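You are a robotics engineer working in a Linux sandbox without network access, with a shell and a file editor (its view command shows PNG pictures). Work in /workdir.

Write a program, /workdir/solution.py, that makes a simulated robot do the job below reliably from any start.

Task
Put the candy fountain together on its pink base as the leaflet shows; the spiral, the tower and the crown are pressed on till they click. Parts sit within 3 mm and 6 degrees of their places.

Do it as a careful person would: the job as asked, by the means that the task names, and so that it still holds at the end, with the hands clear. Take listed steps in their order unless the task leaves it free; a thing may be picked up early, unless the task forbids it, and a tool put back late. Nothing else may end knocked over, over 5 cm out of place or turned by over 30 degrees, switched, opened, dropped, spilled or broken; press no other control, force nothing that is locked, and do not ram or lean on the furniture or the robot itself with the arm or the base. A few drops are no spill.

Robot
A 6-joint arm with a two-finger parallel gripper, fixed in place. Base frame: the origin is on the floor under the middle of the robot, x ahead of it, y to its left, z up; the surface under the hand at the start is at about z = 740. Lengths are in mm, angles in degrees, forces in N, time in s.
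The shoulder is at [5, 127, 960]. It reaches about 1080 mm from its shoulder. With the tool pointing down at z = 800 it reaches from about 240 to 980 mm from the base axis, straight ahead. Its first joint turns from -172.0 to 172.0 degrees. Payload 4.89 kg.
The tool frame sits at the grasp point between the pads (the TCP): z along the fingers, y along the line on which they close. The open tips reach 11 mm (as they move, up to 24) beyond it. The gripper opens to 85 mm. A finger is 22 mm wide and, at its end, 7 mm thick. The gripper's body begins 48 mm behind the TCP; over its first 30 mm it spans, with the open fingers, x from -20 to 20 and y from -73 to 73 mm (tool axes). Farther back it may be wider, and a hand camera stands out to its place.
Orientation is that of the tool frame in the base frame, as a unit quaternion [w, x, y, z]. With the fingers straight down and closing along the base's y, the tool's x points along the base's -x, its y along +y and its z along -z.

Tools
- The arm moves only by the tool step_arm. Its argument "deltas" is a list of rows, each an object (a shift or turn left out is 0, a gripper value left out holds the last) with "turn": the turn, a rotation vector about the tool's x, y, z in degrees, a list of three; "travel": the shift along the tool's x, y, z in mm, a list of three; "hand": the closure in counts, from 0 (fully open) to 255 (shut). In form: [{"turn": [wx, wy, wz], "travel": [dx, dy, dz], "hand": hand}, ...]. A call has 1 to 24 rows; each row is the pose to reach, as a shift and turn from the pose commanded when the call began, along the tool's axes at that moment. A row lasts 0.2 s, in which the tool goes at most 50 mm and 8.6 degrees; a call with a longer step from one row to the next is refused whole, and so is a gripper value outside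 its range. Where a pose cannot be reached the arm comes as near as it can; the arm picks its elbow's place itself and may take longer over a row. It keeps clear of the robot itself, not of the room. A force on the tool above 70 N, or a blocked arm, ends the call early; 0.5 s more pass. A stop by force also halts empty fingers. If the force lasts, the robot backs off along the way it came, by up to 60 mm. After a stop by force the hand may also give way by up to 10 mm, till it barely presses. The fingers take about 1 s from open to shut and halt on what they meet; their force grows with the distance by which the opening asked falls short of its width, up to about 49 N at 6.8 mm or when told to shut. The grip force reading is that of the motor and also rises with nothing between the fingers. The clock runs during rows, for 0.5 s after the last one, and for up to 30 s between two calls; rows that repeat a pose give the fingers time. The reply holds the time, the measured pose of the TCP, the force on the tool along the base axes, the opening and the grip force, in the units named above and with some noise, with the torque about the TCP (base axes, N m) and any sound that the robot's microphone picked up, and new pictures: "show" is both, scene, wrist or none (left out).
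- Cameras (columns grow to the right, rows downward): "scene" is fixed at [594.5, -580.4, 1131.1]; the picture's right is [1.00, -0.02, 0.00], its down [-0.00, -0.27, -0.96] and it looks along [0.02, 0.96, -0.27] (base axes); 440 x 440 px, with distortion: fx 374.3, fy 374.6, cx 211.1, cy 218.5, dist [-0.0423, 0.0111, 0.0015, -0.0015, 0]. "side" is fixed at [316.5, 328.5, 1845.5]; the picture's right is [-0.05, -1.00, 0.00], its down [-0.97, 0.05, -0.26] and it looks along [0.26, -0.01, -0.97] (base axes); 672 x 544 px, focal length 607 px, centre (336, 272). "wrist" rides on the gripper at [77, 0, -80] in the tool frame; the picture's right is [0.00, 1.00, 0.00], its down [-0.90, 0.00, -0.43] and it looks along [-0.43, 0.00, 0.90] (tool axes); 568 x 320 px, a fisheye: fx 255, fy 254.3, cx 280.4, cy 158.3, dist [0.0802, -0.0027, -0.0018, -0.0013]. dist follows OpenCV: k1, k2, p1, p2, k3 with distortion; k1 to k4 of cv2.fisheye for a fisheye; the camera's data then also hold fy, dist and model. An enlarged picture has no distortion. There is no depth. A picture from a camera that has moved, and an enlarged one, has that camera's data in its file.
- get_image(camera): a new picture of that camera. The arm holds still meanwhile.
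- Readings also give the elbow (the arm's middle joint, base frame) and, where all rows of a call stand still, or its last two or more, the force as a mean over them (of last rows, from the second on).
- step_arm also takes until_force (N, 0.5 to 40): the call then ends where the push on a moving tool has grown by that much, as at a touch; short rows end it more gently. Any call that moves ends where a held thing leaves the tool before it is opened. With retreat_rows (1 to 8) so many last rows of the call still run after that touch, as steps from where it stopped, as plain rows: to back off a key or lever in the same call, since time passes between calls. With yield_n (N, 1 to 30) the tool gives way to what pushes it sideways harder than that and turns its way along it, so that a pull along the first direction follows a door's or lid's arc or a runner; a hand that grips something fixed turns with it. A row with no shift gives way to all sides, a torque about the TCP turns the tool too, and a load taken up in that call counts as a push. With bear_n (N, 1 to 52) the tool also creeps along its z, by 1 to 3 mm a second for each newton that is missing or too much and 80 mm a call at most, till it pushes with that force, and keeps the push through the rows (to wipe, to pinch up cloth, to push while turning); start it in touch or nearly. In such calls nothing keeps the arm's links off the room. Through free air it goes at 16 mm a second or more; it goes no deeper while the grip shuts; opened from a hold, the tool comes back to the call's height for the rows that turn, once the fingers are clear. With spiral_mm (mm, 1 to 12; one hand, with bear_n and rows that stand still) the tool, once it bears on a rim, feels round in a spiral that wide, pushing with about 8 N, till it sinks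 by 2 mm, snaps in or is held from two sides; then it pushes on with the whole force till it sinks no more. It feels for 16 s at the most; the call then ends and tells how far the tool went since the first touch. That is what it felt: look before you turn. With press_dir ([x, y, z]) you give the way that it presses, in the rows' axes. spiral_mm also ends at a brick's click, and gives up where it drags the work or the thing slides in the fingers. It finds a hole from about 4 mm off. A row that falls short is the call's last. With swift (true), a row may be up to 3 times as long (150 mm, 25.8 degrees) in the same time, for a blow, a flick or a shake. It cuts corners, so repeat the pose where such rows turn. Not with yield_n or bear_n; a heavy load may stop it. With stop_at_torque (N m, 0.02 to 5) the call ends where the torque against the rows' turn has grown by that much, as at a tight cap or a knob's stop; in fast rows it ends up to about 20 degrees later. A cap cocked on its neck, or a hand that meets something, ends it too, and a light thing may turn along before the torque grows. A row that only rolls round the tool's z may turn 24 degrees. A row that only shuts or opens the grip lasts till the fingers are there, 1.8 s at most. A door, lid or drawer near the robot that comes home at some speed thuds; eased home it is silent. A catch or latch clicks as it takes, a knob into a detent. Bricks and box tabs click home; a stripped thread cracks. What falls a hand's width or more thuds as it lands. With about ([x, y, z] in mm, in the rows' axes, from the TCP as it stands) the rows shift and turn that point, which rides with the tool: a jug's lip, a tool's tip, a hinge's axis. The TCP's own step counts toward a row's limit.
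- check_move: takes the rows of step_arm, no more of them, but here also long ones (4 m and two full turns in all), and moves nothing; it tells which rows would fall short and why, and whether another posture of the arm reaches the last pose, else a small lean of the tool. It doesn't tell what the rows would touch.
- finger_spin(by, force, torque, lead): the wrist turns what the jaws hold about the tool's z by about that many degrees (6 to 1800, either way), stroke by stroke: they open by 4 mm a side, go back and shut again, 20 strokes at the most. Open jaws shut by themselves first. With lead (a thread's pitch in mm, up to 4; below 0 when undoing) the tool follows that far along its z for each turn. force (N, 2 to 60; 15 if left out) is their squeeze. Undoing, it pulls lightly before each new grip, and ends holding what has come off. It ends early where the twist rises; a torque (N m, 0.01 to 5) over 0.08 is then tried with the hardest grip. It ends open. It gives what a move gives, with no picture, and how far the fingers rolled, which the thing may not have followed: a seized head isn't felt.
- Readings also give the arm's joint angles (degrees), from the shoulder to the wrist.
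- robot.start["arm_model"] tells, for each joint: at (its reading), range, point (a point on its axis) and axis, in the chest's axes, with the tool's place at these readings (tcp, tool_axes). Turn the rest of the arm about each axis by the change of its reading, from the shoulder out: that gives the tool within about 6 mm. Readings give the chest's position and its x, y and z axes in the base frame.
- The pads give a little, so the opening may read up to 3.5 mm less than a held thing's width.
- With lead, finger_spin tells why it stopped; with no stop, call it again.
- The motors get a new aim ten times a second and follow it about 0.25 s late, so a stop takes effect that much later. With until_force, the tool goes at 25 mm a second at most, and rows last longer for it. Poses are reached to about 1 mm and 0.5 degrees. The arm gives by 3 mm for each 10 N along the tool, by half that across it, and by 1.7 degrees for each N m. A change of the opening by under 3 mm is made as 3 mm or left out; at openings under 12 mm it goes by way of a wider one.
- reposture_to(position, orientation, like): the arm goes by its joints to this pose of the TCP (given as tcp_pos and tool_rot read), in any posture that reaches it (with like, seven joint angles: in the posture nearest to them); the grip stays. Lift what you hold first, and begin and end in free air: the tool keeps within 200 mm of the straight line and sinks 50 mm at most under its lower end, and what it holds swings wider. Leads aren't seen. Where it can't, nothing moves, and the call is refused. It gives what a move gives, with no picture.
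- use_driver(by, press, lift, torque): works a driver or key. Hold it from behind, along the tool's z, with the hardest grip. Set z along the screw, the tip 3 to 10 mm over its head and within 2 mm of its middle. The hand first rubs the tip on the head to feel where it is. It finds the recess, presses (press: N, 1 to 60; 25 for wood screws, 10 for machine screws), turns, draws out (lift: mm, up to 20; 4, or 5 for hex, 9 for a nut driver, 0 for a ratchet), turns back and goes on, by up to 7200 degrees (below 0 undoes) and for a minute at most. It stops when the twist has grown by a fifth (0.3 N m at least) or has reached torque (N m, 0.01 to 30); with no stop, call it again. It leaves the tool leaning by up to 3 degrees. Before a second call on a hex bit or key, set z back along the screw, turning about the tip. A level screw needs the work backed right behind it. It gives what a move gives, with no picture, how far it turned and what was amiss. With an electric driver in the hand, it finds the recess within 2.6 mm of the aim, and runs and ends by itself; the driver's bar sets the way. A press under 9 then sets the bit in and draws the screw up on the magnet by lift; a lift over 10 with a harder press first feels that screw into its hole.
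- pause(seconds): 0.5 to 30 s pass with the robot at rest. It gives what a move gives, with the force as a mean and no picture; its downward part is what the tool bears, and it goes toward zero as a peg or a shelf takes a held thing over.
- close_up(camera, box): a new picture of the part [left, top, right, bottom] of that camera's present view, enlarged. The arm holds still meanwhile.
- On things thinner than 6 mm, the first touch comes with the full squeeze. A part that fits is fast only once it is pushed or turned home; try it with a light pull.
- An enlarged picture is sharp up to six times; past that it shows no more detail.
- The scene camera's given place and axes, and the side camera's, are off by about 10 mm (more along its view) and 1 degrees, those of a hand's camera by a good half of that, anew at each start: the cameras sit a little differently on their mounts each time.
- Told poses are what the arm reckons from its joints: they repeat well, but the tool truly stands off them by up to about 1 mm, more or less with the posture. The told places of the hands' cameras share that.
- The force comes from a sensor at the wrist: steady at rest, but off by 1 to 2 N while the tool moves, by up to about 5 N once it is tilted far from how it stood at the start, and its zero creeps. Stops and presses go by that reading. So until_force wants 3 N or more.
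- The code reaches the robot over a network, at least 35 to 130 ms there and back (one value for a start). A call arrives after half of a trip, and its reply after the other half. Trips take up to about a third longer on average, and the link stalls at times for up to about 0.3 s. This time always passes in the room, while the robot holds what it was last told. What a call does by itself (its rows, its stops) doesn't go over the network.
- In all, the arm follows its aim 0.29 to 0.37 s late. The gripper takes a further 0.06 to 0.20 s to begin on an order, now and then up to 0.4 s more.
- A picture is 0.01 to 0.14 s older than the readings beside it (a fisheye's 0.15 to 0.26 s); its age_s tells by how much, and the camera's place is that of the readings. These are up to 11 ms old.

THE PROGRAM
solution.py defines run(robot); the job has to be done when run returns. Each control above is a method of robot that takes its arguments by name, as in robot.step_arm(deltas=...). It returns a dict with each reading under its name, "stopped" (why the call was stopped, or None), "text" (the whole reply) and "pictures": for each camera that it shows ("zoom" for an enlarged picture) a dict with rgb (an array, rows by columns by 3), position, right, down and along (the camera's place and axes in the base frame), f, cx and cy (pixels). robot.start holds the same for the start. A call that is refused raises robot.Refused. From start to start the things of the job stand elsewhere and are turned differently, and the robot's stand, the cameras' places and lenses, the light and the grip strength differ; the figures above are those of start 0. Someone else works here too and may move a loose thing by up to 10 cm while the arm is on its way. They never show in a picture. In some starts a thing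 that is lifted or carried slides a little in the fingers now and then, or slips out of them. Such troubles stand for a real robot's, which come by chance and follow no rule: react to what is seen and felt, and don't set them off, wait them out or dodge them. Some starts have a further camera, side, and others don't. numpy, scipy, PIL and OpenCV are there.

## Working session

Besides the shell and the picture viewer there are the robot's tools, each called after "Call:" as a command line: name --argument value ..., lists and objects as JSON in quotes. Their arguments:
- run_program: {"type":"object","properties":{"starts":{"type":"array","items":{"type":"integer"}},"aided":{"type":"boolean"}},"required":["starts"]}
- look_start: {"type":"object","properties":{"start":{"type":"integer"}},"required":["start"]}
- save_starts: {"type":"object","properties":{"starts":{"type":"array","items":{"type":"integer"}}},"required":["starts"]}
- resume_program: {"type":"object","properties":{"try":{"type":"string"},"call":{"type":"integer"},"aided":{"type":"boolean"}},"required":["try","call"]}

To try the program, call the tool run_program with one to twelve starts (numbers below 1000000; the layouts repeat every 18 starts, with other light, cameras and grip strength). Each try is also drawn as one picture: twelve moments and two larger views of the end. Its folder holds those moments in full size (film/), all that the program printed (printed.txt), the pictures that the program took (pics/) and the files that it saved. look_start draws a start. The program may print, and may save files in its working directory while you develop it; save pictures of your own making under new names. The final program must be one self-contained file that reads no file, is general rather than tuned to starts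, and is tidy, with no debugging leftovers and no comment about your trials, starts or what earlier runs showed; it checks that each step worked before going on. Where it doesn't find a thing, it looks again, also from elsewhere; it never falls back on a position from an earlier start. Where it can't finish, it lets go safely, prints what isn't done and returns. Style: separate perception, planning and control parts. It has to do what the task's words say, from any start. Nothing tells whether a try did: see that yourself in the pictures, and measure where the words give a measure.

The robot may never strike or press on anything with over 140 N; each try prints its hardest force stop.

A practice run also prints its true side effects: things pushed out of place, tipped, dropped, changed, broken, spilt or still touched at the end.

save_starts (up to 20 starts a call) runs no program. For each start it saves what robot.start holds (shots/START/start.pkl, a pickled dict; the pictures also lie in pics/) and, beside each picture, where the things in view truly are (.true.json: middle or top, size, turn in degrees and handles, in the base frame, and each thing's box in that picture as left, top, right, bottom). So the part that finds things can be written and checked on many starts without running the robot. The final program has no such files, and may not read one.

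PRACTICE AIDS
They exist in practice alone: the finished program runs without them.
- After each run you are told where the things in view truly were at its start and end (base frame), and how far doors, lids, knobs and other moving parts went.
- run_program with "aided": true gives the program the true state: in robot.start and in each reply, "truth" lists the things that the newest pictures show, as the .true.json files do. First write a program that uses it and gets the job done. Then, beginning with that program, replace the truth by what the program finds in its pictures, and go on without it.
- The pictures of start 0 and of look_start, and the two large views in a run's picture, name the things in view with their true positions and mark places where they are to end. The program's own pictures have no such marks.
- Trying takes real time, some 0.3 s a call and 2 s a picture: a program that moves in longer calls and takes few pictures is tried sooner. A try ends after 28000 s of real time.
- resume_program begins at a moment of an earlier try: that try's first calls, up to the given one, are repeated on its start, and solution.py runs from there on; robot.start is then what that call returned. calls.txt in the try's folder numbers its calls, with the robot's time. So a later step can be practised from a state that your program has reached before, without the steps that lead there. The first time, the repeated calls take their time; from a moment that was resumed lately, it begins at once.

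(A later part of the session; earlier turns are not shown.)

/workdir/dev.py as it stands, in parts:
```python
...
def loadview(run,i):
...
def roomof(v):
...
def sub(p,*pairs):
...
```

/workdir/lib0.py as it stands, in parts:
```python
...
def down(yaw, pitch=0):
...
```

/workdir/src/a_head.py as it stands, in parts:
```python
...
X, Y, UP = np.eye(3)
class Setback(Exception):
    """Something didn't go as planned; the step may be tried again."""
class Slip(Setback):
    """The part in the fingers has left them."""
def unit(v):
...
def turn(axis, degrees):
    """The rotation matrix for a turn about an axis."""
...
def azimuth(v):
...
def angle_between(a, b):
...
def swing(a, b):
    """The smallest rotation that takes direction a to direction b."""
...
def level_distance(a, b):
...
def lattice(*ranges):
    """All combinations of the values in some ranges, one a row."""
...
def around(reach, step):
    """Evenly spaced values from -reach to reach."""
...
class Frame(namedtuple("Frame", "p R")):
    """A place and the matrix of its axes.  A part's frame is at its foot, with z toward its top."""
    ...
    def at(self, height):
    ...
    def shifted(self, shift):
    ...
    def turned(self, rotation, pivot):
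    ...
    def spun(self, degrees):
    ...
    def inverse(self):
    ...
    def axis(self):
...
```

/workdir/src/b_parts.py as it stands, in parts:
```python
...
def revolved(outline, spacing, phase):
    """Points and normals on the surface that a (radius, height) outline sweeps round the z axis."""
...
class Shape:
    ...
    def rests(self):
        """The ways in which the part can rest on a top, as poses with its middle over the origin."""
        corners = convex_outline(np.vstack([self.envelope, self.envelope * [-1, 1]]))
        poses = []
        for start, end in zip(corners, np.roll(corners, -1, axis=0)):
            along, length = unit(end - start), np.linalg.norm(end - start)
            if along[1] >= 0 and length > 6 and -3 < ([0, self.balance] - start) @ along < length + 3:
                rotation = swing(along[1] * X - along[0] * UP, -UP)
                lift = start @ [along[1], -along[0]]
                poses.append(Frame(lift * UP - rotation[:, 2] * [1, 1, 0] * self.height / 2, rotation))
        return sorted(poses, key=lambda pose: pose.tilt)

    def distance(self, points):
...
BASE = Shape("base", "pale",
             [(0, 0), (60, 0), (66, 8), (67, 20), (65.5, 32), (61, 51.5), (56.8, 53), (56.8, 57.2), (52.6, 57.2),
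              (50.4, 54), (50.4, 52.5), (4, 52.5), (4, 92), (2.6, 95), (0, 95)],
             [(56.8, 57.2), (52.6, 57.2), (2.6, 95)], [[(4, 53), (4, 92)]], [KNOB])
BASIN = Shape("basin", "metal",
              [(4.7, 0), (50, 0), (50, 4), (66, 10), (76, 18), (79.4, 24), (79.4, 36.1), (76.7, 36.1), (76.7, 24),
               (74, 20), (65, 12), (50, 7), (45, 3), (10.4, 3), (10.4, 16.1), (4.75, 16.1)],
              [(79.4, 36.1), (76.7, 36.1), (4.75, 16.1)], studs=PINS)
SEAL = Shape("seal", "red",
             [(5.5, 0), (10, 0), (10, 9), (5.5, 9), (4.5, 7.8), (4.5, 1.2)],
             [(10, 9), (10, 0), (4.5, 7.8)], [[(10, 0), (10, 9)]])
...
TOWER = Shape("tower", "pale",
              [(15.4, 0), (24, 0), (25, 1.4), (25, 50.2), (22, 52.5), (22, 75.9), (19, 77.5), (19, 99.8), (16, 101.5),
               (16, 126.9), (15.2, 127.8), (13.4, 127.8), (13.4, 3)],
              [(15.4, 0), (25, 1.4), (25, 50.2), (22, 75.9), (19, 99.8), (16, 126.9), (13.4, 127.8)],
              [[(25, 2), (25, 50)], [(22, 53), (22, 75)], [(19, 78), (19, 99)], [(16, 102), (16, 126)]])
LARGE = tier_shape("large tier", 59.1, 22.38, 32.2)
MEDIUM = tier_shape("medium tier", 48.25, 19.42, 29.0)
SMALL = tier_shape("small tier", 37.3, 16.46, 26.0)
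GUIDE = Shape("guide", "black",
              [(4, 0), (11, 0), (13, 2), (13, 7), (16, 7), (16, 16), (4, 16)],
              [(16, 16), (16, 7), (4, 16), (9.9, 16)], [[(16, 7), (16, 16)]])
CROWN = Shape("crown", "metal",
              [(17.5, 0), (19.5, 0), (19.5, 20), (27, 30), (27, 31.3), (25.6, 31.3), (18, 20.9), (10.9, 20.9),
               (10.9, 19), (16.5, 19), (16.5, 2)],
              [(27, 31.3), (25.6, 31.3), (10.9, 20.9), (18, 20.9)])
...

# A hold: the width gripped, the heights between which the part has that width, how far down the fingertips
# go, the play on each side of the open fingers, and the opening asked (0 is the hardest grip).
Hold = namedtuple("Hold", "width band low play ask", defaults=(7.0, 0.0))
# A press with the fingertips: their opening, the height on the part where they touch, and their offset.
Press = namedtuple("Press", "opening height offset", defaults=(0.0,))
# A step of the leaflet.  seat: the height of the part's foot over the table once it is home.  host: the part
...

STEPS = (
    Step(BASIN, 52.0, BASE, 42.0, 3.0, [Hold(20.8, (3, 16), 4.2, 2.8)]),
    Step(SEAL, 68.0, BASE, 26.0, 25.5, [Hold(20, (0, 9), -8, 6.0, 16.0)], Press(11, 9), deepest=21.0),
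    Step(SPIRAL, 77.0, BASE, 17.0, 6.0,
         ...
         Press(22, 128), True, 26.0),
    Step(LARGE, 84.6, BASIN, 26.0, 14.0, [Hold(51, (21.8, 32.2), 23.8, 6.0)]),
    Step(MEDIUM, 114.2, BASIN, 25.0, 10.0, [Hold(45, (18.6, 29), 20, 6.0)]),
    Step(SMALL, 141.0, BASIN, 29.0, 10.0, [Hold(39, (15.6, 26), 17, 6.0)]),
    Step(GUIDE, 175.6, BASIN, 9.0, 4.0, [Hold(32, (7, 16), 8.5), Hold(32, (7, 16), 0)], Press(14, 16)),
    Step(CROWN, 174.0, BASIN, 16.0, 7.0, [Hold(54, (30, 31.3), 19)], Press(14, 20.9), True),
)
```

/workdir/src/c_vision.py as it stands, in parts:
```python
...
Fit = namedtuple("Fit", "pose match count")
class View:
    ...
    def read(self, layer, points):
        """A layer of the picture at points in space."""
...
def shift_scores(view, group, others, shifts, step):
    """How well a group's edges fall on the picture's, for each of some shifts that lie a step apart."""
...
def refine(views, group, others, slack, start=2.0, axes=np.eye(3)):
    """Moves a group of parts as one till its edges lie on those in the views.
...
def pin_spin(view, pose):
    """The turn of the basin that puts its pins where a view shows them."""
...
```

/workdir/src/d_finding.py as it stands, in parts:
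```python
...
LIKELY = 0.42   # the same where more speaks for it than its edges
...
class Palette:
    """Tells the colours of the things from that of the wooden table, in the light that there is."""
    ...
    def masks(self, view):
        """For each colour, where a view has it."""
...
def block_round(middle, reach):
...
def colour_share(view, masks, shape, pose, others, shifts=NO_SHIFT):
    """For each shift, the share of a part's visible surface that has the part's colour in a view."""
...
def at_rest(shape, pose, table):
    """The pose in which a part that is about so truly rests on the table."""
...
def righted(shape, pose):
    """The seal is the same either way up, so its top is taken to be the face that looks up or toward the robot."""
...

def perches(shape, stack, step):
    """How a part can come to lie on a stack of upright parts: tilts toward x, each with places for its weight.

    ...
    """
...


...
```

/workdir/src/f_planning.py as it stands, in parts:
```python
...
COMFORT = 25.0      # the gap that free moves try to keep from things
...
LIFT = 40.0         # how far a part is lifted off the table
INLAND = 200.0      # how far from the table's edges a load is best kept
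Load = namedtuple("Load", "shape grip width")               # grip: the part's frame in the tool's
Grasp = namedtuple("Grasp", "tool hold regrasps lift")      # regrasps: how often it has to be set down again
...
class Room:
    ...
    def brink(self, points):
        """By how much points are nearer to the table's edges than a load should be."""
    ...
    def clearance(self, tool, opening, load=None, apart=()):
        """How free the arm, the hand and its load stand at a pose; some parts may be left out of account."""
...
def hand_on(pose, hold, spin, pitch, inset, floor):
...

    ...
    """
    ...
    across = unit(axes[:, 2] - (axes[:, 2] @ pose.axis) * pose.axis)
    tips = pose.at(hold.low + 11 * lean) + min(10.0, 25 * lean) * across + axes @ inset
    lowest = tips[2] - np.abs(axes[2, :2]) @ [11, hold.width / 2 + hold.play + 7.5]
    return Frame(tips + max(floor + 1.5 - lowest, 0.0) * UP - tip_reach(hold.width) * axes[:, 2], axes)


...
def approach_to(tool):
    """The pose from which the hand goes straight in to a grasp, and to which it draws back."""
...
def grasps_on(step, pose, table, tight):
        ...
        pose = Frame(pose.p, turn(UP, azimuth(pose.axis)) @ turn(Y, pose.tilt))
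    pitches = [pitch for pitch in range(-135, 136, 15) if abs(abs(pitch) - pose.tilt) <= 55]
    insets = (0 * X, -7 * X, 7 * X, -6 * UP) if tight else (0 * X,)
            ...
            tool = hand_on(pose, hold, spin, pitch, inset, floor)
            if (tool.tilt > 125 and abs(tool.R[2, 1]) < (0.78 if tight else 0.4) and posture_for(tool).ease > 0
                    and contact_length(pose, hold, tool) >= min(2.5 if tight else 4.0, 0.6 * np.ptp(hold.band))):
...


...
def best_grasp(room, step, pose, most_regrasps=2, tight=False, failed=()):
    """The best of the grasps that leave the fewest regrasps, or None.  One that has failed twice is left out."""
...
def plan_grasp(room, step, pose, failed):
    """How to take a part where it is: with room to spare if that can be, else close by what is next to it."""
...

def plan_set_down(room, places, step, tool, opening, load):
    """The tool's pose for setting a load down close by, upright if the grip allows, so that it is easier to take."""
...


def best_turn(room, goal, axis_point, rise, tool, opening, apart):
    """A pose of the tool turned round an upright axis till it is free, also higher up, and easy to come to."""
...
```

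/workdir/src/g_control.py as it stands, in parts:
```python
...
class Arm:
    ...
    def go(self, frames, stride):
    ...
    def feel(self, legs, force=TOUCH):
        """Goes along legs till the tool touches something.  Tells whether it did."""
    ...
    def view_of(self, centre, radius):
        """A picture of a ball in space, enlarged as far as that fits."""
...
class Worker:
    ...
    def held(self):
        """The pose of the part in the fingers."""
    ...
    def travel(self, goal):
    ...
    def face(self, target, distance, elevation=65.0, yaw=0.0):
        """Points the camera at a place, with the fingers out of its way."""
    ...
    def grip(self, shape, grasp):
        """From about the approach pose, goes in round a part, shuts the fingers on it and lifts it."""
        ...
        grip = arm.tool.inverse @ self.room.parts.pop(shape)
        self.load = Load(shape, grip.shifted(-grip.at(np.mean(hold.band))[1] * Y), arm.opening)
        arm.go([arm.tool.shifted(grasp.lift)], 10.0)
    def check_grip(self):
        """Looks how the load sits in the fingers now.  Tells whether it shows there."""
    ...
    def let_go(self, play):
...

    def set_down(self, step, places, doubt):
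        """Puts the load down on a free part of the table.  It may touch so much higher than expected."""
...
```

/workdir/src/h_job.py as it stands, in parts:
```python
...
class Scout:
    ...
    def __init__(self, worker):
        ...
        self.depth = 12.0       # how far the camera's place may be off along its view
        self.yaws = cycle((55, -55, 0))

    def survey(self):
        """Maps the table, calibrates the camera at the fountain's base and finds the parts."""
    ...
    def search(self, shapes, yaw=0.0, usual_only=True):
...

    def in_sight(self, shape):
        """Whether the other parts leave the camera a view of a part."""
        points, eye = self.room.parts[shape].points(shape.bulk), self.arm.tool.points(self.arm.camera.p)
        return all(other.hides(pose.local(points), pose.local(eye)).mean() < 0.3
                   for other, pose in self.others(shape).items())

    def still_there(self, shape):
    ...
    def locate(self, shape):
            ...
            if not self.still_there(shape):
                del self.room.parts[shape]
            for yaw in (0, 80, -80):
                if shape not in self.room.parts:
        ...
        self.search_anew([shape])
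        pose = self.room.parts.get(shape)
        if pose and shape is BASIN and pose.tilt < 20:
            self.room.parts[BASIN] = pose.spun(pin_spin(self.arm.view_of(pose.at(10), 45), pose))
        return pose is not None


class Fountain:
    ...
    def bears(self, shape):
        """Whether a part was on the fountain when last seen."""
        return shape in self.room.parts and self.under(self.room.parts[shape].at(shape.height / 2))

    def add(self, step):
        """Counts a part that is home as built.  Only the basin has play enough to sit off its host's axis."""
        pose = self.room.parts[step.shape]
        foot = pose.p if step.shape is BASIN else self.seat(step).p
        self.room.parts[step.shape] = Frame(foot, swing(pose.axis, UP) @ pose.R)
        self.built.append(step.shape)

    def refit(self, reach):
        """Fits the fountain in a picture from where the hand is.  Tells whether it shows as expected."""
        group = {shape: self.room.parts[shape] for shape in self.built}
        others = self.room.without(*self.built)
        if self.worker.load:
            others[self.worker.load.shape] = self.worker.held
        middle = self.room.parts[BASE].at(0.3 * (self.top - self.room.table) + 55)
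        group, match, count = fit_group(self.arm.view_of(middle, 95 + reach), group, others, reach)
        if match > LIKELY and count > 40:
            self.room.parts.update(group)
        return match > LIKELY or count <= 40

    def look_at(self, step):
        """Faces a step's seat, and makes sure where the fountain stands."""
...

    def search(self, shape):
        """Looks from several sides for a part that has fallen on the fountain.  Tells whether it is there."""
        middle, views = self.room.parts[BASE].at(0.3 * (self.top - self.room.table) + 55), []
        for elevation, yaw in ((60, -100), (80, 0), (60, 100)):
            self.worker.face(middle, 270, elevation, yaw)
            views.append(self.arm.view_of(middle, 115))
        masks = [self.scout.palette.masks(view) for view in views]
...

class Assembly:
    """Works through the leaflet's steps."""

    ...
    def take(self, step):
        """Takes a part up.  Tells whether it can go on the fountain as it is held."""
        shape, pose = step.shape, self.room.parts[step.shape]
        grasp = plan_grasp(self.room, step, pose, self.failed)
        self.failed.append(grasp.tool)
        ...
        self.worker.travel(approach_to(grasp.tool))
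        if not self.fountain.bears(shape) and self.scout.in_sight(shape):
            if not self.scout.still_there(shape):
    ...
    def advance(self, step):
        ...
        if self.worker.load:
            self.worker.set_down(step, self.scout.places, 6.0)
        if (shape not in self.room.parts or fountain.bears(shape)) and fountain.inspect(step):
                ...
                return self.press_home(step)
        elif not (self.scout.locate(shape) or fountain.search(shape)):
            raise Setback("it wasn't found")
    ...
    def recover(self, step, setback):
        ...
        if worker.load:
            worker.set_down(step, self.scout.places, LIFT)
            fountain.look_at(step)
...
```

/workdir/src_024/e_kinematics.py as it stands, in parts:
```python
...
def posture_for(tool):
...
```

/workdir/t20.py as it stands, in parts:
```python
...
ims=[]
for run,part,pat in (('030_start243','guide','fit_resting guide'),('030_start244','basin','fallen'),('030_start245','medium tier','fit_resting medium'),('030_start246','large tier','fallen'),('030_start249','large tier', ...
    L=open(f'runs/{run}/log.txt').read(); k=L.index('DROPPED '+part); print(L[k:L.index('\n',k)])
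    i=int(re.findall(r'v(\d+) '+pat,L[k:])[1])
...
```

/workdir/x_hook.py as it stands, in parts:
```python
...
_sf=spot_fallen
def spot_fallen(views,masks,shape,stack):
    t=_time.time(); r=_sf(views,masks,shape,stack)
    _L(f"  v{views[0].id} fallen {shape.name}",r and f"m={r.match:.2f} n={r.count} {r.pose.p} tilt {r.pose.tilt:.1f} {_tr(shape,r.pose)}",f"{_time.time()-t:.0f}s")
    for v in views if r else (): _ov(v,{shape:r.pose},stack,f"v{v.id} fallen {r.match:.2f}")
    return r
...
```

```bash
cd /workdir && python3 - <<'E'
from ed import sub
sub('src/b_parts.py',
('''        poses = []
        for start, end in zip(corners, np.roll(corners, -1, axis=0)):
            along, length = unit(end - start), np.linalg.norm(end - start)
            if along[1] >= 0 and length > 6 and -3 < ([0, self.balance] - start) @ along < length + 3:
                rotation = swing(along[1] * X - along[0] * UP, -UP)
                lift = start @ [along[1], -along[0]]
                poses.append(Frame(lift * UP - rotation[:, 2] * [1, 1, 0] * self.height / 2, rotation))
        return sorted(poses, key=lambda pose: pose.tilt)
''','''        tilts = []
        for start, end in zip(corners, np.roll(corners, -1, axis=0)):
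            along, length = unit(end - start), np.linalg.norm(end - start)
            if along[1] >= 0 and length > 6 and -3 < ([0, self.balance] - start) @ along < length + 3:
                tilts.append(abs(azimuth(along)))
        return [self.tipped(tilt) for tilt in sorted(tilts)]

    def tipped(self, tilt):
        """The pose in which the part touches a top when tilted toward x, with its middle over the origin."""
        rotation = turn(Y, tilt)
        lift = (self.envelope @ [rotation[0, 2], -rotation[2, 2]]).max()
        return Frame(lift * UP - rotation[0, 2] * self.height / 2 * X, rotation)
'''),
('''# A hold: the width gripped, the heights between which the part has that width, how far down the fingertips
# go, the play on each side of the open fingers, and the opening asked (0 is the hardest grip).
Hold = namedtuple("Hold", "width band low play ask", defaults=(7.0, 0.0))
''','''# A hold: the width gripped, the heights between which the part has that width, how far down the fingertips
# go, the play on each side of the open fingers, the opening asked (0 is the hardest grip), and how far the
# middle of the grip is off the part's axis.
Hold = namedtuple("Hold", "width band low play ask aside", defaults=(7.0, 0.0, 0.0))
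'''),
('''
STEPS = (
''','''

def tier_holds(tier, width, low):
    """By the collar, and by the rim for a tier that lies upside down."""
    by_rim = [Hold(4.0, (0, 6), -13.0, 4.5, aside=side * (tier.radius - 2.0)) for side in (-1, 1)]
    return [Hold(width, (tier.height - 10.4, tier.height), low, 6.0), *by_rim]


STEPS = (
'''),
("[Hold(51, (21.8, 32.2), 23.8, 6.0)]","tier_holds(LARGE, 51, 23.8)"),
("[Hold(45, (18.6, 29), 20, 6.0)]","tier_holds(MEDIUM, 45, 20)"),
("[Hold(39, (15.6, 26), 17, 6.0)]","tier_holds(SMALL, 39, 17)"),
("[Hold(54, (30, 31.3), 19)]","[Hold(54, (30, 31.3), 19), Hold(39, (0, 20), 0)]"))
sub('src/f_planning.py',
("* across + axes @ inset\n","* across + axes @ (inset + hold.aside * Y)\n"),
("if abs(abs(pitch) - pose.tilt) <= 55]","if abs(abs(pitch) - pose.tilt) <= MOST_SLANT]"),
("(tool.tilt > 125 and abs","(180 - tool.tilt < MOST_SLANT and abs"),
("Load = namedtuple","MOST_SLANT = 63.0   # how far from straight down the hand may point at a grasp\nTOPPLE = 64.0       # a tier that is let go at this tilt falls upright\nLoad = namedtuple"))
s=open('src/f_planning.py').read()
a=s.index('def plan_set_down('); b=s.index('def best_turn(')
s=s[:a]+'''def release_for(load):
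    """How a load is let go on the table, and how it then rests: upright if the grip allows, else on its side."""
    shape, upright = load.shape, load.shape.rests[0]
    if angle_between(load.grip.axis, -UP) < 52:
        return upright, upright
    side = min(shape.rests, key=lambda pose: abs(pose.tilt - 90))
    release, rest = (side, side) if abs(side.tilt - 90) < 20 else (shape.tipped(TOPPLE), upright)
    return release.spun(-azimuth(load.grip.R[2])), rest


def plan_set_down(room, places, step, tool, opening, load):
    """The pose in which to let a load go on the table close by, so that it is easier to take."""
    release, rest = release_for(load)
    radii = np.linalg.norm((places - ARM_AXIS)[:, :2], axis=1)
    costs = np.linalg.norm((places - (tool @ load.grip).at(step.shape.height / 2))[:, :2], axis=1)
    costs += 3 * np.maximum(np.abs(radii - 600) - 170, 0) + 3 * room.brink(places)
    for place in places[np.argsort(costs)[:250]] * [1, 1, 0] + room.table * UP:
        options = []
        for yaw in range(0, 360, 20):
            site = Frame(place, turn(UP, yaw))
            goal = site @ release @ load.grip.inverse
            poses = goal, approach_to(goal), goal.shifted(LIFT * UP)
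            if min(posture_for(each).ease for each in poses) > 3:
                if min(room.clearance(each, opening + 16, load).gap for each in poses) > 1.2 * COMFORT:
                    options.append((np.abs(posture_for(goal).angles - posture_for(tool).angles) @ [0, 2, 2, 1], site))
        for _, site in sorted(options, key=lambda option: option[0])[:6]:
            if best_grasp(room, step, site @ rest, 1 if rest.tilt else 0):
                return site @ release
    raise Setback(f"there is no place to set the {step.shape.name} down")


'''+s[b:]
open('src/f_planning.py','w').write(s)
s=open('src/g_control.py').read()
a=s.index('    def set_down(')
s=s[:a]+'''    def set_down(self, step, places):
        """Puts the load down on a free part of the table.  It touches sooner if it has slid in the fingers."""
        arm, shape = self.arm, step.shape
        planned = plan_set_down(self.room, places, step, arm.tool, arm.opening, self.load)
        self.travel(planned.shifted(25.0 * UP) @ self.load.grip.inverse)
        doubt = 6.0 if self.check_grip() else 25.0
        if arm.opening < self.load.width - 3.5:
            raise Slip("it is gone from the fingers")
        goal = Frame(planned.p, swing(self.held.axis, planned.axis) @ self.held.R) @ self.load.grip.inverse
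        goal = goal.shifted(max(-self.room.clearance(goal, arm.opening).low, 0.0) * UP)     # the fingers may touch first
        arm.feel([(goal.shifted(10.0 * UP), 4.0), (goal.shifted(-doubt / 2 * UP), 1.5)])
        if arm.tool.p[2] > goal.p[2] + doubt:
            self.room.blocks.append(block_round(planned.at(shape.height / 2), 20.0))
            arm.go([goal.shifted(LIFT * UP)], 10.0)
            raise Setback("something is in its way on the table")
        self.let_go(7.0)
        arm.go([approach_to(arm.tool)], 10.0)
'''
open('src/g_control.py','w').write(s)
sub('src/g_control.py',("grip.shifted(-grip.at(np.mean(hold.band))[1] * Y)","grip.shifted(-(grip.at(np.mean(hold.band))[1] + hold.aside) * Y)"))
s=open('src/d_finding.py').read()
a=s.index('def perches(')
s=s[:a]+'''def perches(shape, stack, table, step):
    """How a part may lie on or against a stack of upright parts: tilts toward x, each with places for its weight.

    The places count from the stack's axis, and the rest follow by turning round it.  Without a stack, the part
    touches the table and may lean on anything.
    """
    skyline, reach = np.full(300, table), BASIN.radius + shape.size
    for other, pose in stack.items():
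        for start, end in zip(other.envelope, np.roll(other.envelope, -1, axis=0)):
            radii, heights = np.linspace(start, end, 100).T
            np.maximum.at(skyline, np.round(radii).astype(int), pose.p[2] + heights)
    places = lattice(around(reach, step), around(reach, step))
    places = places[np.linalg.norm(places, axis=1) < reach]
    points = revolved(shape.envelope, min(shape.size / 6, 5.0), 0.0)[0] - shape.balance * UP
    tilts, levels = np.arange(0, 181, 6 if shape.size > 50 else 10), []
    for tilt in tilts:
        x, y, z = turn(Y, tilt) @ points.T
        levels.append((skyline[np.hypot(places[:, :1] + x, places[:, 1:] + y).round().astype(int)] - z).max(axis=1))
    steady = np.array(levels) < ndimage.minimum_filter1d(levels, 3, axis=0) + (0.3 if stack else np.inf)
    return [(tilt, np.column_stack([places, level])[keep]) for tilt, level, keep in zip(tilts, levels, steady)
            if keep.any()]


def spot_fallen(views, masks, shape, foot, stack, others):
    """Looks, in views from several sides, for a part that lies anyhow round a place on the table or a stack there."""
    step, ranked = (3.0 if shape.size > 25 else 2.0), []
    for tilt, places in perches(shape, stack, foot[2], step):
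        typical = Frame(places.mean(axis=0), turn(Y, tilt)) @ Frame(-shape.balance * UP, np.eye(3))
        for yaw in range(0, 360, 6 if shape.size > 50 else 12) if 0 < tilt < 180 else [0]:
            site = Frame(foot * [1, 1, 0], turn(UP, yaw))
            guess, shifts = site @ typical, (places - places.mean(axis=0)) @ site.R.T
            for view, mask in zip(views, masks):
                shifts = shifts[colour_share(view, mask, shape, guess, {}, shifts) > 0.4] if len(shifts) else shifts
            for spin in shape.spins[::3] if len(shifts) else ():
                scores = sum(shift_scores(view, {shape: guess.spun(spin)}, {}, shifts, step) for view in views)
                ranked.append((scores.max(), guess.spun(spin).shifted(shifts[scores.argmax()])))
    fits = []
    for _, guess in sorted(ranked, key=lambda entry: -entry[0])[:30]:
        group, match, count = refine(views, {shape: guess}, others, np.array([5, 5, 5, 10, 10, 10.0]), 2 * step)
        fits.append(Fit(group[shape], match, count))
    return max((fit for fit in fits if fit.count > 60), key=lambda fit: fit.match, default=None)
'''
open('src/d_finding.py','w').write(s)
s=open('src/h_job.py').read()
a=s.index('    def search(self, shape):'); b=s.index('\nclass Assembly:')
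s=s[:a]+'''    def search(self, shape):
        """Looks for a part that has fallen on or against the fountain.  Tells whether it is there."""
        stack = {part: self.room.parts[part] for part in self.built}
        return self.scout.search_round(shape, stack[BASE].at(0.3 * (self.top - self.room.table) + 30), stack)

'''+s[b:]
open('src/h_job.py','w').write(s)
sub('src/h_job.py',
("""        self.yaws = cycle((55, -55, 0))
""","""        self.yaws = cycle((55, -55, 0))
        self.lost = {}          # where the parts that went missing were last known to be
"""),
("""                del self.room.parts[shape]
            for yaw""","""                self.lost[shape] = self.room.parts.pop(shape).at(shape.height / 2)
            for yaw"""),
("""        pose = self.room.parts.get(shape)
        if pose and shape is BASIN and pose.tilt < 20:
            self.room.parts[BASIN] = pose.spun(pin_spin(self.arm.view_of(pose.at(10), 45), pose))
        return pose is not None
""","""        return shape in self.room.parts

    def search_round(self, shape, middle, stack):
        \"\"\"Looks from three sides for a part that lies anyhow round a point.  Tells whether it is there.\"\"\"
        views = []
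        for elevation, yaw in ((60, -100), (80, 0), (60, 100)):
            self.worker.face(middle, 300 + shape.size, elevation, yaw)
            views.append(self.arm.view_of(middle, 100 + 1.5 * shape.size))
        foot = middle * [1, 1, 0] + self.room.table * UP
        fit = spot_fallen(views, [self.palette.masks(view) for view in views], shape, foot, stack, self.room.parts)
        if fit and fit.match > LIKELY:
            self.room.parts[shape] = righted(shape, fit.pose)
        return shape in self.room.parts

    def search_where_lost(self, shape):
        return shape in self.lost and self.search_round(shape, self.lost[shape], {})

    def find_pins(self):
        \"\"\"Sees, from where the hand is, how the basin is turned.\"\"\"
        pose = self.room.parts[BASIN]
        self.room.parts[BASIN] = pose.spun(pin_spin(self.arm.view_of(pose.at(10), 45), pose))
"""),
('''    def in_sight(self, shape):
        """Whether the other parts leave the camera a view of a part."""
        points, eye = self.room.parts[shape].points(shape.bulk), self.arm.tool.points(self.arm.camera.p)
        return all(''','''    def in_sight(self, shape):
        """Whether a part rests on the table, and the other parts leave the camera a view of it."""
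        pose = self.room.parts[shape]
        points, eye = pose.points(shape.bulk), self.arm.tool.points(self.arm.camera.p)
        resting = np.abs(at_rest(shape, pose, self.room.table).points(shape.bulk) - points).max() < 5
        return resting and all('''),
("""        self.built.append(step.shape)
""","""        self.built.append(step.shape)
        if step.shape is BASIN:
            self.scout.find_pins()
"""),
("""        shape, pose = step.shape, self.room.parts[step.shape]
        grasp = plan_grasp""","""        if step.shape is BASIN:
            self.scout.find_pins()
        shape, pose = step.shape, self.room.parts[step.shape]
        grasp = plan_grasp"""),
("if not self.fountain.bears(shape) and self.scout.in_sight(shape):","if self.scout.in_sight(shape):"),
("elif not (self.scout.locate(shape) or fountain.search(shape)):","elif not (self.scout.locate(shape) or fountain.search(shape) or self.scout.search_where_lost(shape)):"),
("self.worker.set_down(step, self.scout.places, 6.0)","self.worker.set_down(step, self.scout.places)"),
("worker.set_down(step, self.scout.places, LIFT)","worker.set_down(step, self.scout.places)"))
sub('x_hook.py',
("def spot_fallen(views,masks,shape,stack):","def spot_fallen(views,masks,shape,foot,stack,others):"),
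("r=_sf(views,masks,shape,stack)","r=_sf(views,masks,shape,foot,stack,others)"),("{shape:r.pose},stack,f","{shape:r.pose},others,f"))
E
cat > t24.py <<'E'
from dev import *
import re
old={'basin':[0,180]}
for s in (TOWER,CROWN,GUIDE): print(s.name,[(round(r.tilt),r.p.round(1).tolist()) for r in s.rests])
for run,part,shape in (('030_start244','basin',BASIN),('030_start246','large tier',LARGE),('030_start249','large tier',LARGE),('030_start241','seal',SEAL)):
    L=open(f'runs/{run}/log.txt').read(); k=L.index('DROPPED '+part); i=int(re.findall(r'v(\d+) fallen',L[k:])[1])
    V=[loadview(run,i+j) for j in range(3)]; pal=Palette([loadview(run,j) for j in (1,2,3)]); r=roomof(V[0]); b=r.parts[BASE]
    stack={s:p for s,p in r.parts.items() if level_distance(p.p,b.p)<5}
    t=time.time(); f=spot_fallen(V,[pal.masks(v) for v in V],shape,b.p,stack,r.parts); tr=[t for n,t in V[2].d['truth'].items() if part in n and 'base' not in n][0]
    print(run,'%.2f'%f.match,f.count,f.pose.at(shape.height/2)-tr['centre'],round(f.pose.tilt),tr['tilt'],'%.0fs'%(time.time()-t))
    step=[s for s in STEPS if s.shape is shape][0]; r.parts[shape]=righted(shape,f.pose)
    try: g=plan_grasp(r,step,r.parts[shape],[]); print('   ',g.hold,g.regrasps,180-g.tool.tilt)
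    except Setback as e: print(e)
v=loadview('030_start245',119); r=roomof(v); places=lattice(range(400,800,30),range(0,500,30),[740])
for step in STEPS[4:]:
  for xy in ((649,358),(820,200)):
    r2=copy(r); r2.parts={s:p for s,p in r.parts.items() if s not in(step.shape,MEDIUM,SMALL,CROWN)}
    pose=Frame(np.r_[xy,740.],np.eye(3))@step.shape.rests[-1]
    for n in range(3):
        t=time.time()
        try:
            g=plan_grasp(r2,step,pose,[]); load=Load(step.shape,g.tool.inverse@pose,g.hold.width)
            print(step.shape.name,'tilt',round(pose.tilt),'w',g.hold.width,'re',g.regrasps,'slant',round(180-g.tool.tilt),posture_for(g.tool).angles.round(),end=' ')
            if g.regrasps==0: print(); break
            p=plan_set_down(r2,places,step,g.tool,g.hold.width,load); goal=p@load.grip.inverse
            print('-> tilt',round(p.tilt),'slant',round(180-goal.tilt),posture_for(goal).angles.round(),'low %.1f'%r2.clearance(goal,g.hold.width).low,'%.0fs'%(time.time()-t))
            pose=at_rest(step.shape,p,740.)
        except Setback as e: print(step.shape.name,e); break
E
python3 t24.py
```

```text
tower [(0, [0.0, 0.0, 0.0]), (90, [-63.9, 0.0, 25.0]), (97, [-63.5, 0.0, 30.7]), (180, [-0.0, 0.0, 127.8])]
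crown [(0, [0.0, 0.0, 0.0]), (76, [-15.2, 0.0, 18.9]), (180, [-0.0, 0.0, 31.3])]
guide [(0, [0.0, 0.0, 0.0]), (90, [-8.0, 0.0, 16.0]), (180, [-0.0, 0.0, 16.0])]
030_start244 0.84 297 [0.21 0.83 1.42] 23 22 34s
    Hold(width=20.8, band=(3, 16), low=4.2, play=2.8, ask=0.0, aside=0.0) 0 22.5715139259147
030_start246 0.71 292 [-0.28  0.05  0.53] 69 69 31s
    Hold(width=51, band=(np.float64(21.800000000000004), np.float64(32.2)), low=23.8, play=6.0, ask=0.0, aside=0.0) 1 23.55682111951424
030_start249 0.71 325 [ 0.09  0.31 -0.52] 69 69 31s
    Hold(width=51, band=(np.float64(21.800000000000004), np.float64(32.2)), low=23.8, play=6.0, ask=0.0, aside=0.0) 1 23.774193582792265
030_start241 0.92 141 [-1.21 -0.41 -0.66] 180 0 9s
    Hold(width=20, band=(0, 9), low=-8, play=6.0, ask=16.0, aside=0.0) 0 0.185305305859913
large tier tilt 180 w 4.0 re 2 slant 45 [ 13. -45.  85.  -5.] -> tilt 64 slant 71 [  6. -60.  40. 156.] low -9.4 5s
large tier tilt 0 w 51 re 0 slant 0 [20.  0. 90.  0.] 
large tier tilt 180 w 4.0 re 2 slant 45 [  1. -45.  91.   1.] -> tilt 64 slant 71 [  1. -66.  54. 165.] low -14.4 5s
large tier tilt 0 w 51 re 0 slant 0 [10.  0. 90.  0.] 
medium tier tilt 180 w 4.0 re 2 slant 45 [ 15. -45.  86.  -4.] -> tilt 64 slant 71 [  6. -60.  40. 156.] low -19.0 6s
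medium tier tilt 0 w 45 re 0 slant 0 [21.  0. 90.  1.] 
medium tier tilt 180 w 4.0 re 2 slant 45 [  2. -45.  91.   1.] -> tilt 64 slant 71 [  0. -66.  53. 165.] low -23.9 4s
medium tier tilt 0 w 45 re 0 slant 0 [10.  0. 90.  0.] 
small tier tilt 180 w 4.0 re 2 slant 45 [ 16. -45.  87.  -3.] -> tilt 64 slant 71 [  6. -59.  40. 155.] low -28.5 6s
small tier tilt 129 w 4.0 re 2 slant 6 [ 17.  -4.  86. -43.] -> tilt 64 slant 71 [ 17. -71.  87.  -1.] low -37.0 6s
small tier tilt 129 w 4.0 re 2 slant 6 [18. -6. 90. -2.] -> tilt 64 slant 71 [ 17. -71.  87.  -1.] low -37.0 4s
small tier tilt 180 w 4.0 re 2 slant 45 [  3. -45.  92.   2.] -> tilt 64 slant 71 [ -1. -66.  52. 164.] low -33.6 4s
small tier tilt 129 w 4.0 re 2 slant 6 [ 11.  -5.  87. -29.] -> tilt 64 slant 71 [  9. -71.  80.  -3.] low -36.9 5s
small tier tilt 129 w 4.0 re 2 slant 6 [13. -6. 89. -7.] -> tilt 64 slant 71 [  9. -71.  80.  -3.] low -36.9 5s
guide tilt 180 w 32 re 2 slant 45 [ 20. -45.  90.   0.] -> tilt 90 slant 45 [ 3.  7. 45. 81.] low -1.8 3s
guide tilt 90 w 32 re 1 slant 46 [ 32.  28. 128. -63.] -> tilt 0 slant 45 [   6.   29.   54. -134.] low 0.0 1s
guide tilt 0 w 32 re 0 slant 0 [19.  0. 90. -1.] 
guide tilt 180 w 32 re 2 slant 45 [  6. -45.  95.   5.] -> tilt 90 slant 45 [  23.  -25.  129. -126.] low -1.8 1s
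guide tilt 90 w 32 re 1 slant 46 [-1. 34. 57. 25.] -> tilt 0 slant 45 [  -1.   33.   57. -140.] low -0.0 0s
guide tilt 0 w 32 re 0 slant 0 [10.  0. 90.  0.] 
crown tilt 180 w 39 re 2 slant 45 [ 20. -45.  90.   0.] -> tilt 76 slant 59 [  3. -42.  44. 141.] low 1.7 3s
crown tilt 76 w 54 re 1 slant 32 [ 27.  23. 113. -23.] -> tilt 0 slant 45 [ 15. -44.  80. -11.] low 19.0 1s
crown tilt 0 w 54 re 0 slant 0 [19.  0. 90. -1.] 
crown tilt 180 w 39 re 2 slant 45 [  6. -45.  95.   5.] -> tilt 76 slant 59 [ -6. -34.  38. 131.] low 1.7 1s
crown tilt 76 w 54 re 1 slant 35 [ 21.  17. 121. -24.] -> tilt 0 slant 45 [ 23.  13. 133. 109.] low 20.1 1s
crown tilt 0 w 54 re 0 slant 0 [10.  0. 90.  0.] 
```

```bash
cd /workdir && ls && wc -l src/*.py && cat build.py && cat x_hook.py x_drop.py
```

```text
build.py
dev.py
ed.py
lib0.py
mont.py
mount0.npy
mount14.npy
pics
runs
shots
solution.py
src
src_024
start0
summ.py
t1.py
t10.py
t11.py
t12.py
t13.py
t14.py
t15.py
t16.py
t17.py
t18.py
t19.py
t2.py
t20.py
t21.py
t22.py
t23.py
t24.py
t3.py
t4.py
t5.py
t6.py
t7.py
t8.py
t9.py
view
x_drop.py
x_hook.py
x_pano.py
x_seal.py
x_track.py
   113 src/a_head.py
   265 src/b_parts.py
   240 src/c_vision.py
   360 src/d_finding.py
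    73 src/e_kinematics.py
   292 src/f_planning.py
   186 src/g_control.py
   449 src/h_job.py
  1978 total
"""python3 build.py [dev files...] -> solution.py (sources, then optional development hooks)"""
import sys, glob
s=''.join(open(f).read() for f in sorted(glob.glob('/workdir/src/*.py')))
for f in sys.argv[1:]: s+='\n\n'+open(f).read()
compile(s,'solution.py','exec'); open('/workdir/solution.py','w').write(s); print(len(s.splitlines()),'lines')
# ---------------- development hook ----------------
import time as _time, pickle as _pickle, traceback as _tb
np.set_printoptions(precision=1,suppress=True,linewidth=200)
_log=open('log.txt','w'); _S={'t':0,'n':0,'v':0,'truth':{},'t0':_time.time(),'depth':0,'w':None}
_NAMES={'base':'fountain base','basin':'fountain basin','seal':'spindle seal','spiral':'spiral feeder','tower':'fountain tower','guide':'spiral guide','crown':'fountain crown'}
def _L(*a): print(f"[{_S['n']:3d} {_S['t']:5.0f}s]",*a,file=_log,flush=True)
class _Spy:
    def __init__(s,r): s.r=r; s.start=r.start; s.Refused=r.Refused
    def __getattr__(s,k):
        f=getattr(s.r,k)
        def g(**kw):
            rep=f(**kw); _S['n']+=1; _S['t']=rep.get('time_s',_S['t'])
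            for t in rep.get('truth') or []:
                o=_S['truth'].get(t['name']); _S['truth'][t['name']]=t
                if o and np.linalg.norm(np.subtract(o['centre'],t['centre']))>15 and t['foot_top_z'][0]<755 and o['foot_top_z'][0]<755: _L('  ~truth moved',t['name'],o['centre'],'->',t['centre'],t['tilt'])
            if k=='step_arm':
                ex=[x for x in rep['text'].split('\n') if x.split(':')[0] not in('time_s','tcp_pos','tool_rot','wrist_force','ft_torque','opening','grip_force','joint angles','elbow','chest position','chest axes',"joints allow a turn about the tool's z of",'mean force','truth') and x.strip()]
                opt={a:b for a,b in kw.items() if a not in('deltas','press_dir')}
                if ex or 'bear_n' in opt or kw['deltas'][0].get('hand',0)>=200 or (opt and _S.get('goal') and np.hypot(*(_S['goal'].p-rep['tcp_pos'])[:2])<9):
                    _L('   arm',opt or kw['deltas'][0].get('hand',''),np.array(rep['tcp_pos']),'F',np.array(rep['wrist_force']),'o',rep['opening'],'|'.join(ex).replace('the force on the tool changed by as much as was asked','TOUCH').replace("; the commanded pose now lies on the row's line, as far along as the tool got",'')[:300])
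            return rep
        return g
def _ov(view,group,others,text):
    im=np.asarray(view.picture['rgb'])[:,:,::-1].astype(np.uint8).copy()
    P,N,o,w=edge_terms(view,group,others,0.7)
    if len(P):
        for u,ww in zip(view.project(P),w): cv2.circle(im,(int(u[0]*16),int(u[1]*16)),18,(0,255,0) if ww>0.4 else (255,0,255),-1,cv2.LINE_AA,4)
    cv2.putText(im,text,(3,im.shape[0]-8),0,0.7,(0,255,255),2)
    cv2.imwrite(f"o{view.id:03d}_{text.split()[1]}.jpg",im)
_vi=View.__init__
def _vinit(s,picture,mount,tool,opening):
    _vi(s,picture,mount,tool,opening); _S['v']+=1; s.id=_S['v']
    w=_S['w']
    _pickle.dump({'pic':{**picture,'rgb':cv2.imencode('.png',np.asarray(picture['rgb']))[1]},'p':tool.p,'R':tool.R,'opening':opening,'mount':mount,'call':_S['n'],'truth':dict(_S['truth']),
        'parts':{k.name:tuple(v) for k,v in w.room.parts.items()},'load':w.load and (w.load.shape.name,tuple(w.load.grip)),'table':w.room.table,'blocks':[tuple(b) for b in w.room.blocks],'top':w.room.top and tuple(w.room.top)},open(f'v{s.id:03d}.pkl','wb'))
View.__init__=_vinit
def _tr(shape,pose):
    t=_S['truth'].get(_NAMES.get(shape.name,shape.name))
    return f"err {pose.at(shape.height/2)-t['centre']} tt {t['tilt']}" if t else ''
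def _fitlog(name,oi):
    f=globals()[name]
    def g(view,shape,*a,**k):
        _S['depth']+=1; r=f(view,shape,*a,**k); _S['depth']-=1
        if _S['depth']==0 and r:
            ex=''
            if name=='fit_held':
                gr=view.tool.inverse@r.pose; ex=f"slid {gr.at(shape.height)-a[0].at(shape.height)} {angle_between(gr.axis,a[0].axis):.1f}deg"
            if name in('fit_seated','fit_threaded'): sg=unit((a[0].p-view.eye)*[1,1,0]); of=r.pose.at(shape.height/2)-a[0].at(shape.height/2); ex=f"off along {of@sg:.2f} across {of@np.cross(UP,sg):.2f} z {of[2]:.2f}"
            _L(f"  v{view.id} {name} {shape.name} m={r.match:.2f} n={r.count} {r.pose.p} tilt {r.pose.tilt:.1f}",ex,_tr(shape,r.pose))
            _ov(view,{shape:r.pose},a[oi],f"v{view.id} {shape.name.split()[0]} {r.match:.2f}")
        return r
    globals()[name]=g
for _n in ('fit_resting','fit_held','fit_seated','fit_threaded'): _fitlog(_n,-1)
_spot=spot
def spot(view,masks,shape,*a):
    _S['depth']+=1; r=_spot(view,masks,shape,*a); _S['depth']-=1
    return r
_st=stands_there
def stands_there(view,masks,shape,fit,others):
    r=_st(view,masks,shape,fit,others)
    if _S['depth']==0 and (not r or fit.match<SURE): _L(f"  stands {r} colour {colour_share(view,masks,shape,fit.pose,others)[0]:.2f} wood {wood_share(view,masks,shape,fit.pose,others)[0]:.2f}")
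    return r
_fg=fit_group
def fit_group(view,group,others,reach):
    g,m,c=_fg(view,group,others,reach); _L(f"  v{view.id} group m={m:.2f} n={c} shift {g[BASE].p-group[BASE].p}"); _ov(view,g,others,f"v{view.id} group {m:.2f}"); return g,m,c
_cal=calibrate
def calibrate(*a):
    r=_cal(*a); _L('  calibrate',np.degrees(r[0][:3]).round(2).tolist(),r[0][3:],r[1].p,np.round(r[2],2).tolist()); return r
_route=route
def route(room,start,goal,opening,load=None):
    t=_time.time(); r=_route(room,start,goal,opening,load); t=_time.time()-t
    c=np.array([room.clearance(f,opening,load) for f in r]).min(axis=0)
    if t>1 or c[1]<15: _L(f"  route {len(r)} nodes {t:.1f}s min ease/gap/low {c} to {goal.p}")
    return r
_pg=plan_grasp
def plan_grasp(room,step,pose,*a,**k):
    t=_time.time(); r=_pg(room,step,pose,*a,**k)
    _L(f"  grasp w{r.hold.width} play{r.hold.play} re{r.regrasps} pitch {angle_between(-r.tool.axis,pose.axis):.0f} slant {180-r.tool.tilt:.0f} gap {room.clearance(r.tool,r.hold.width+2*r.hold.play,apart=[step.shape]).gap:.1f}",r.tool.p,f"{_time.time()-t:.1f}s")
    return r
_sf=spot_fallen
def spot_fallen(views,masks,shape,foot,stack,others):
    t=_time.time(); r=_sf(views,masks,shape,foot,stack,others)
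    _L(f"  v{views[0].id} fallen {shape.name}",r and f"m={r.match:.2f} n={r.count} {r.pose.p} tilt {r.pose.tilt:.1f} {_tr(shape,r.pose)}",f"{_time.time()-t:.0f}s")
    for v in views if r else (): _ov(v,{shape:r.pose},others,f"v{v.id} fallen {r.match:.2f}")
    return r
_ks=knob_spin
def knob_spin(views,pose):
    r=_ks(views,pose); t=_S['truth'].get('fountain base'); _L('  knob',r,t and round((r-t['yaw'])%360)); return r
def _trace(cls,name):
    f=getattr(cls,name)
    def g(s,*a,**k):
        _L(name,*[x.shape.name if isinstance(x,Step) else x.name if isinstance(x,Shape) else x for x in a if isinstance(x,(Step,Shape,np.ndarray)) and np.size(x if isinstance(x,np.ndarray) else 0)<4])
        try: return f(s,*a,**k)
        except Setback as e: _L('!! SETBACK in',name,e); raise
    setattr(cls,name,g)
for _c,_ns in ((Scout,'scan locate look_over'),(Assembly,'do take put_on press_home recover'),(Fountain,'inspect'),(Worker,'set_down')):
    for _n in _ns.split(): _trace(_c,_n)
def _mapimg(M,room,name):
    im=np.zeros(M.blur.shape+(3,),np.uint8); im[np.isfinite(M.blur)]=60; im[M.bare]=(40,90,140); o=M.outline(); im[o&M.covered]=(170,170,170); im[o&~M.bare&np.isfinite(M.blur)]=(255,255,255)
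    for b in room.blocks: im[np.abs(b.distance(M.cells.reshape(-1,3)+UP*10)).reshape(o.shape)<3]=(0,0,255)
    for sh,p in room.parts.items():
        c=((p.at(sh.height/2)-M.cells[0,0])/M.CELL); cv2.circle(im,(int(c[1]),int(c[0])),int(sh.radius/M.CELL),(0,200,0),1)
    cv2.circle(im,(280,280),5,(0,255,0),-1); cv2.imwrite(name,im[::-1,::-1])
_ub=Scout.search
def _ubw(s,*a,**k):
    m=s.missing(a[0]); _ub(s,*a,**k)
    if m: _S['m']=_S.get('m',0)+1; _mapimg(s.map,s.room,f"map{_S['m']:02d}.png"); _L('searched',[x.name for x in m][:3],'missing',[x.name for x in s.missing(a[0])])
Scout.search=_ubw
_lu=Assembly.line_up
def _luw(s,step):
    g=_lu(s,step); _S['goal']=g; _L('  goal',g.p,'tilt %.2f'%s.worker.held.tilt); return g
Assembly.line_up=_luw
_wi=Worker.__init__
def _winit(s,robot): _wi(s,robot); _S['w']=s
Worker.__init__=_winit
_run=run
def run(robot):
    try: _run(_Spy(robot))
    except Exception: _L(_tb.format_exc()); raise
    finally: _L('real time',round(_time.time()-_S['t0']),'cpu',round(_time.process_time()),'views',_S['v'])
# ---- dev: drop parts on purpose ----
_DROP={'left':None,'done':set(),'rng':None,'load':None}
_SPAN=(2,28)
_send=Arm.send
def _dsend(s,rows,**options):
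    w=_S['w']; D=_DROP
    if D['rng'] is None: D['rng']=np.random.default_rng(int(abs(s.robot.start['tcp_pos'][0])*10))
    if w and w.load and not options and 'hand' not in rows[0] and w.load.shape not in D['done']:
        if D['left'] is None: D['left']=int(D['rng'].integers(*_SPAN))
        if D['left']<=len(rows):
            k=D['left']; D['left']=None; D['done'].add(w.load.shape); o=s.opening
            h=int(np.clip(255*(1-(o+7)/85),0,255))
            _send(s,(rows[:k-1]+[{**r,'hand':h} for r in rows[k-1:k+2]]+[{**rows[:k+2][-1]}]*2)[:24])
            _L('  ## DROPPED',w.load.shape.name,'row',k,w.held.p)
            try: s.set_opening(16 if w.load.shape is SEAL else 0)
            except Slip: pass
            raise Slip('it slipped out of the fingers')
        D['left']-=len(rows)
    elif w and w.load and options and D['left'] is not None: D['left']=None; D['done'].add(w.load.shape)
    return _send(s,rows,**options)
Arm.send=_dsend
```

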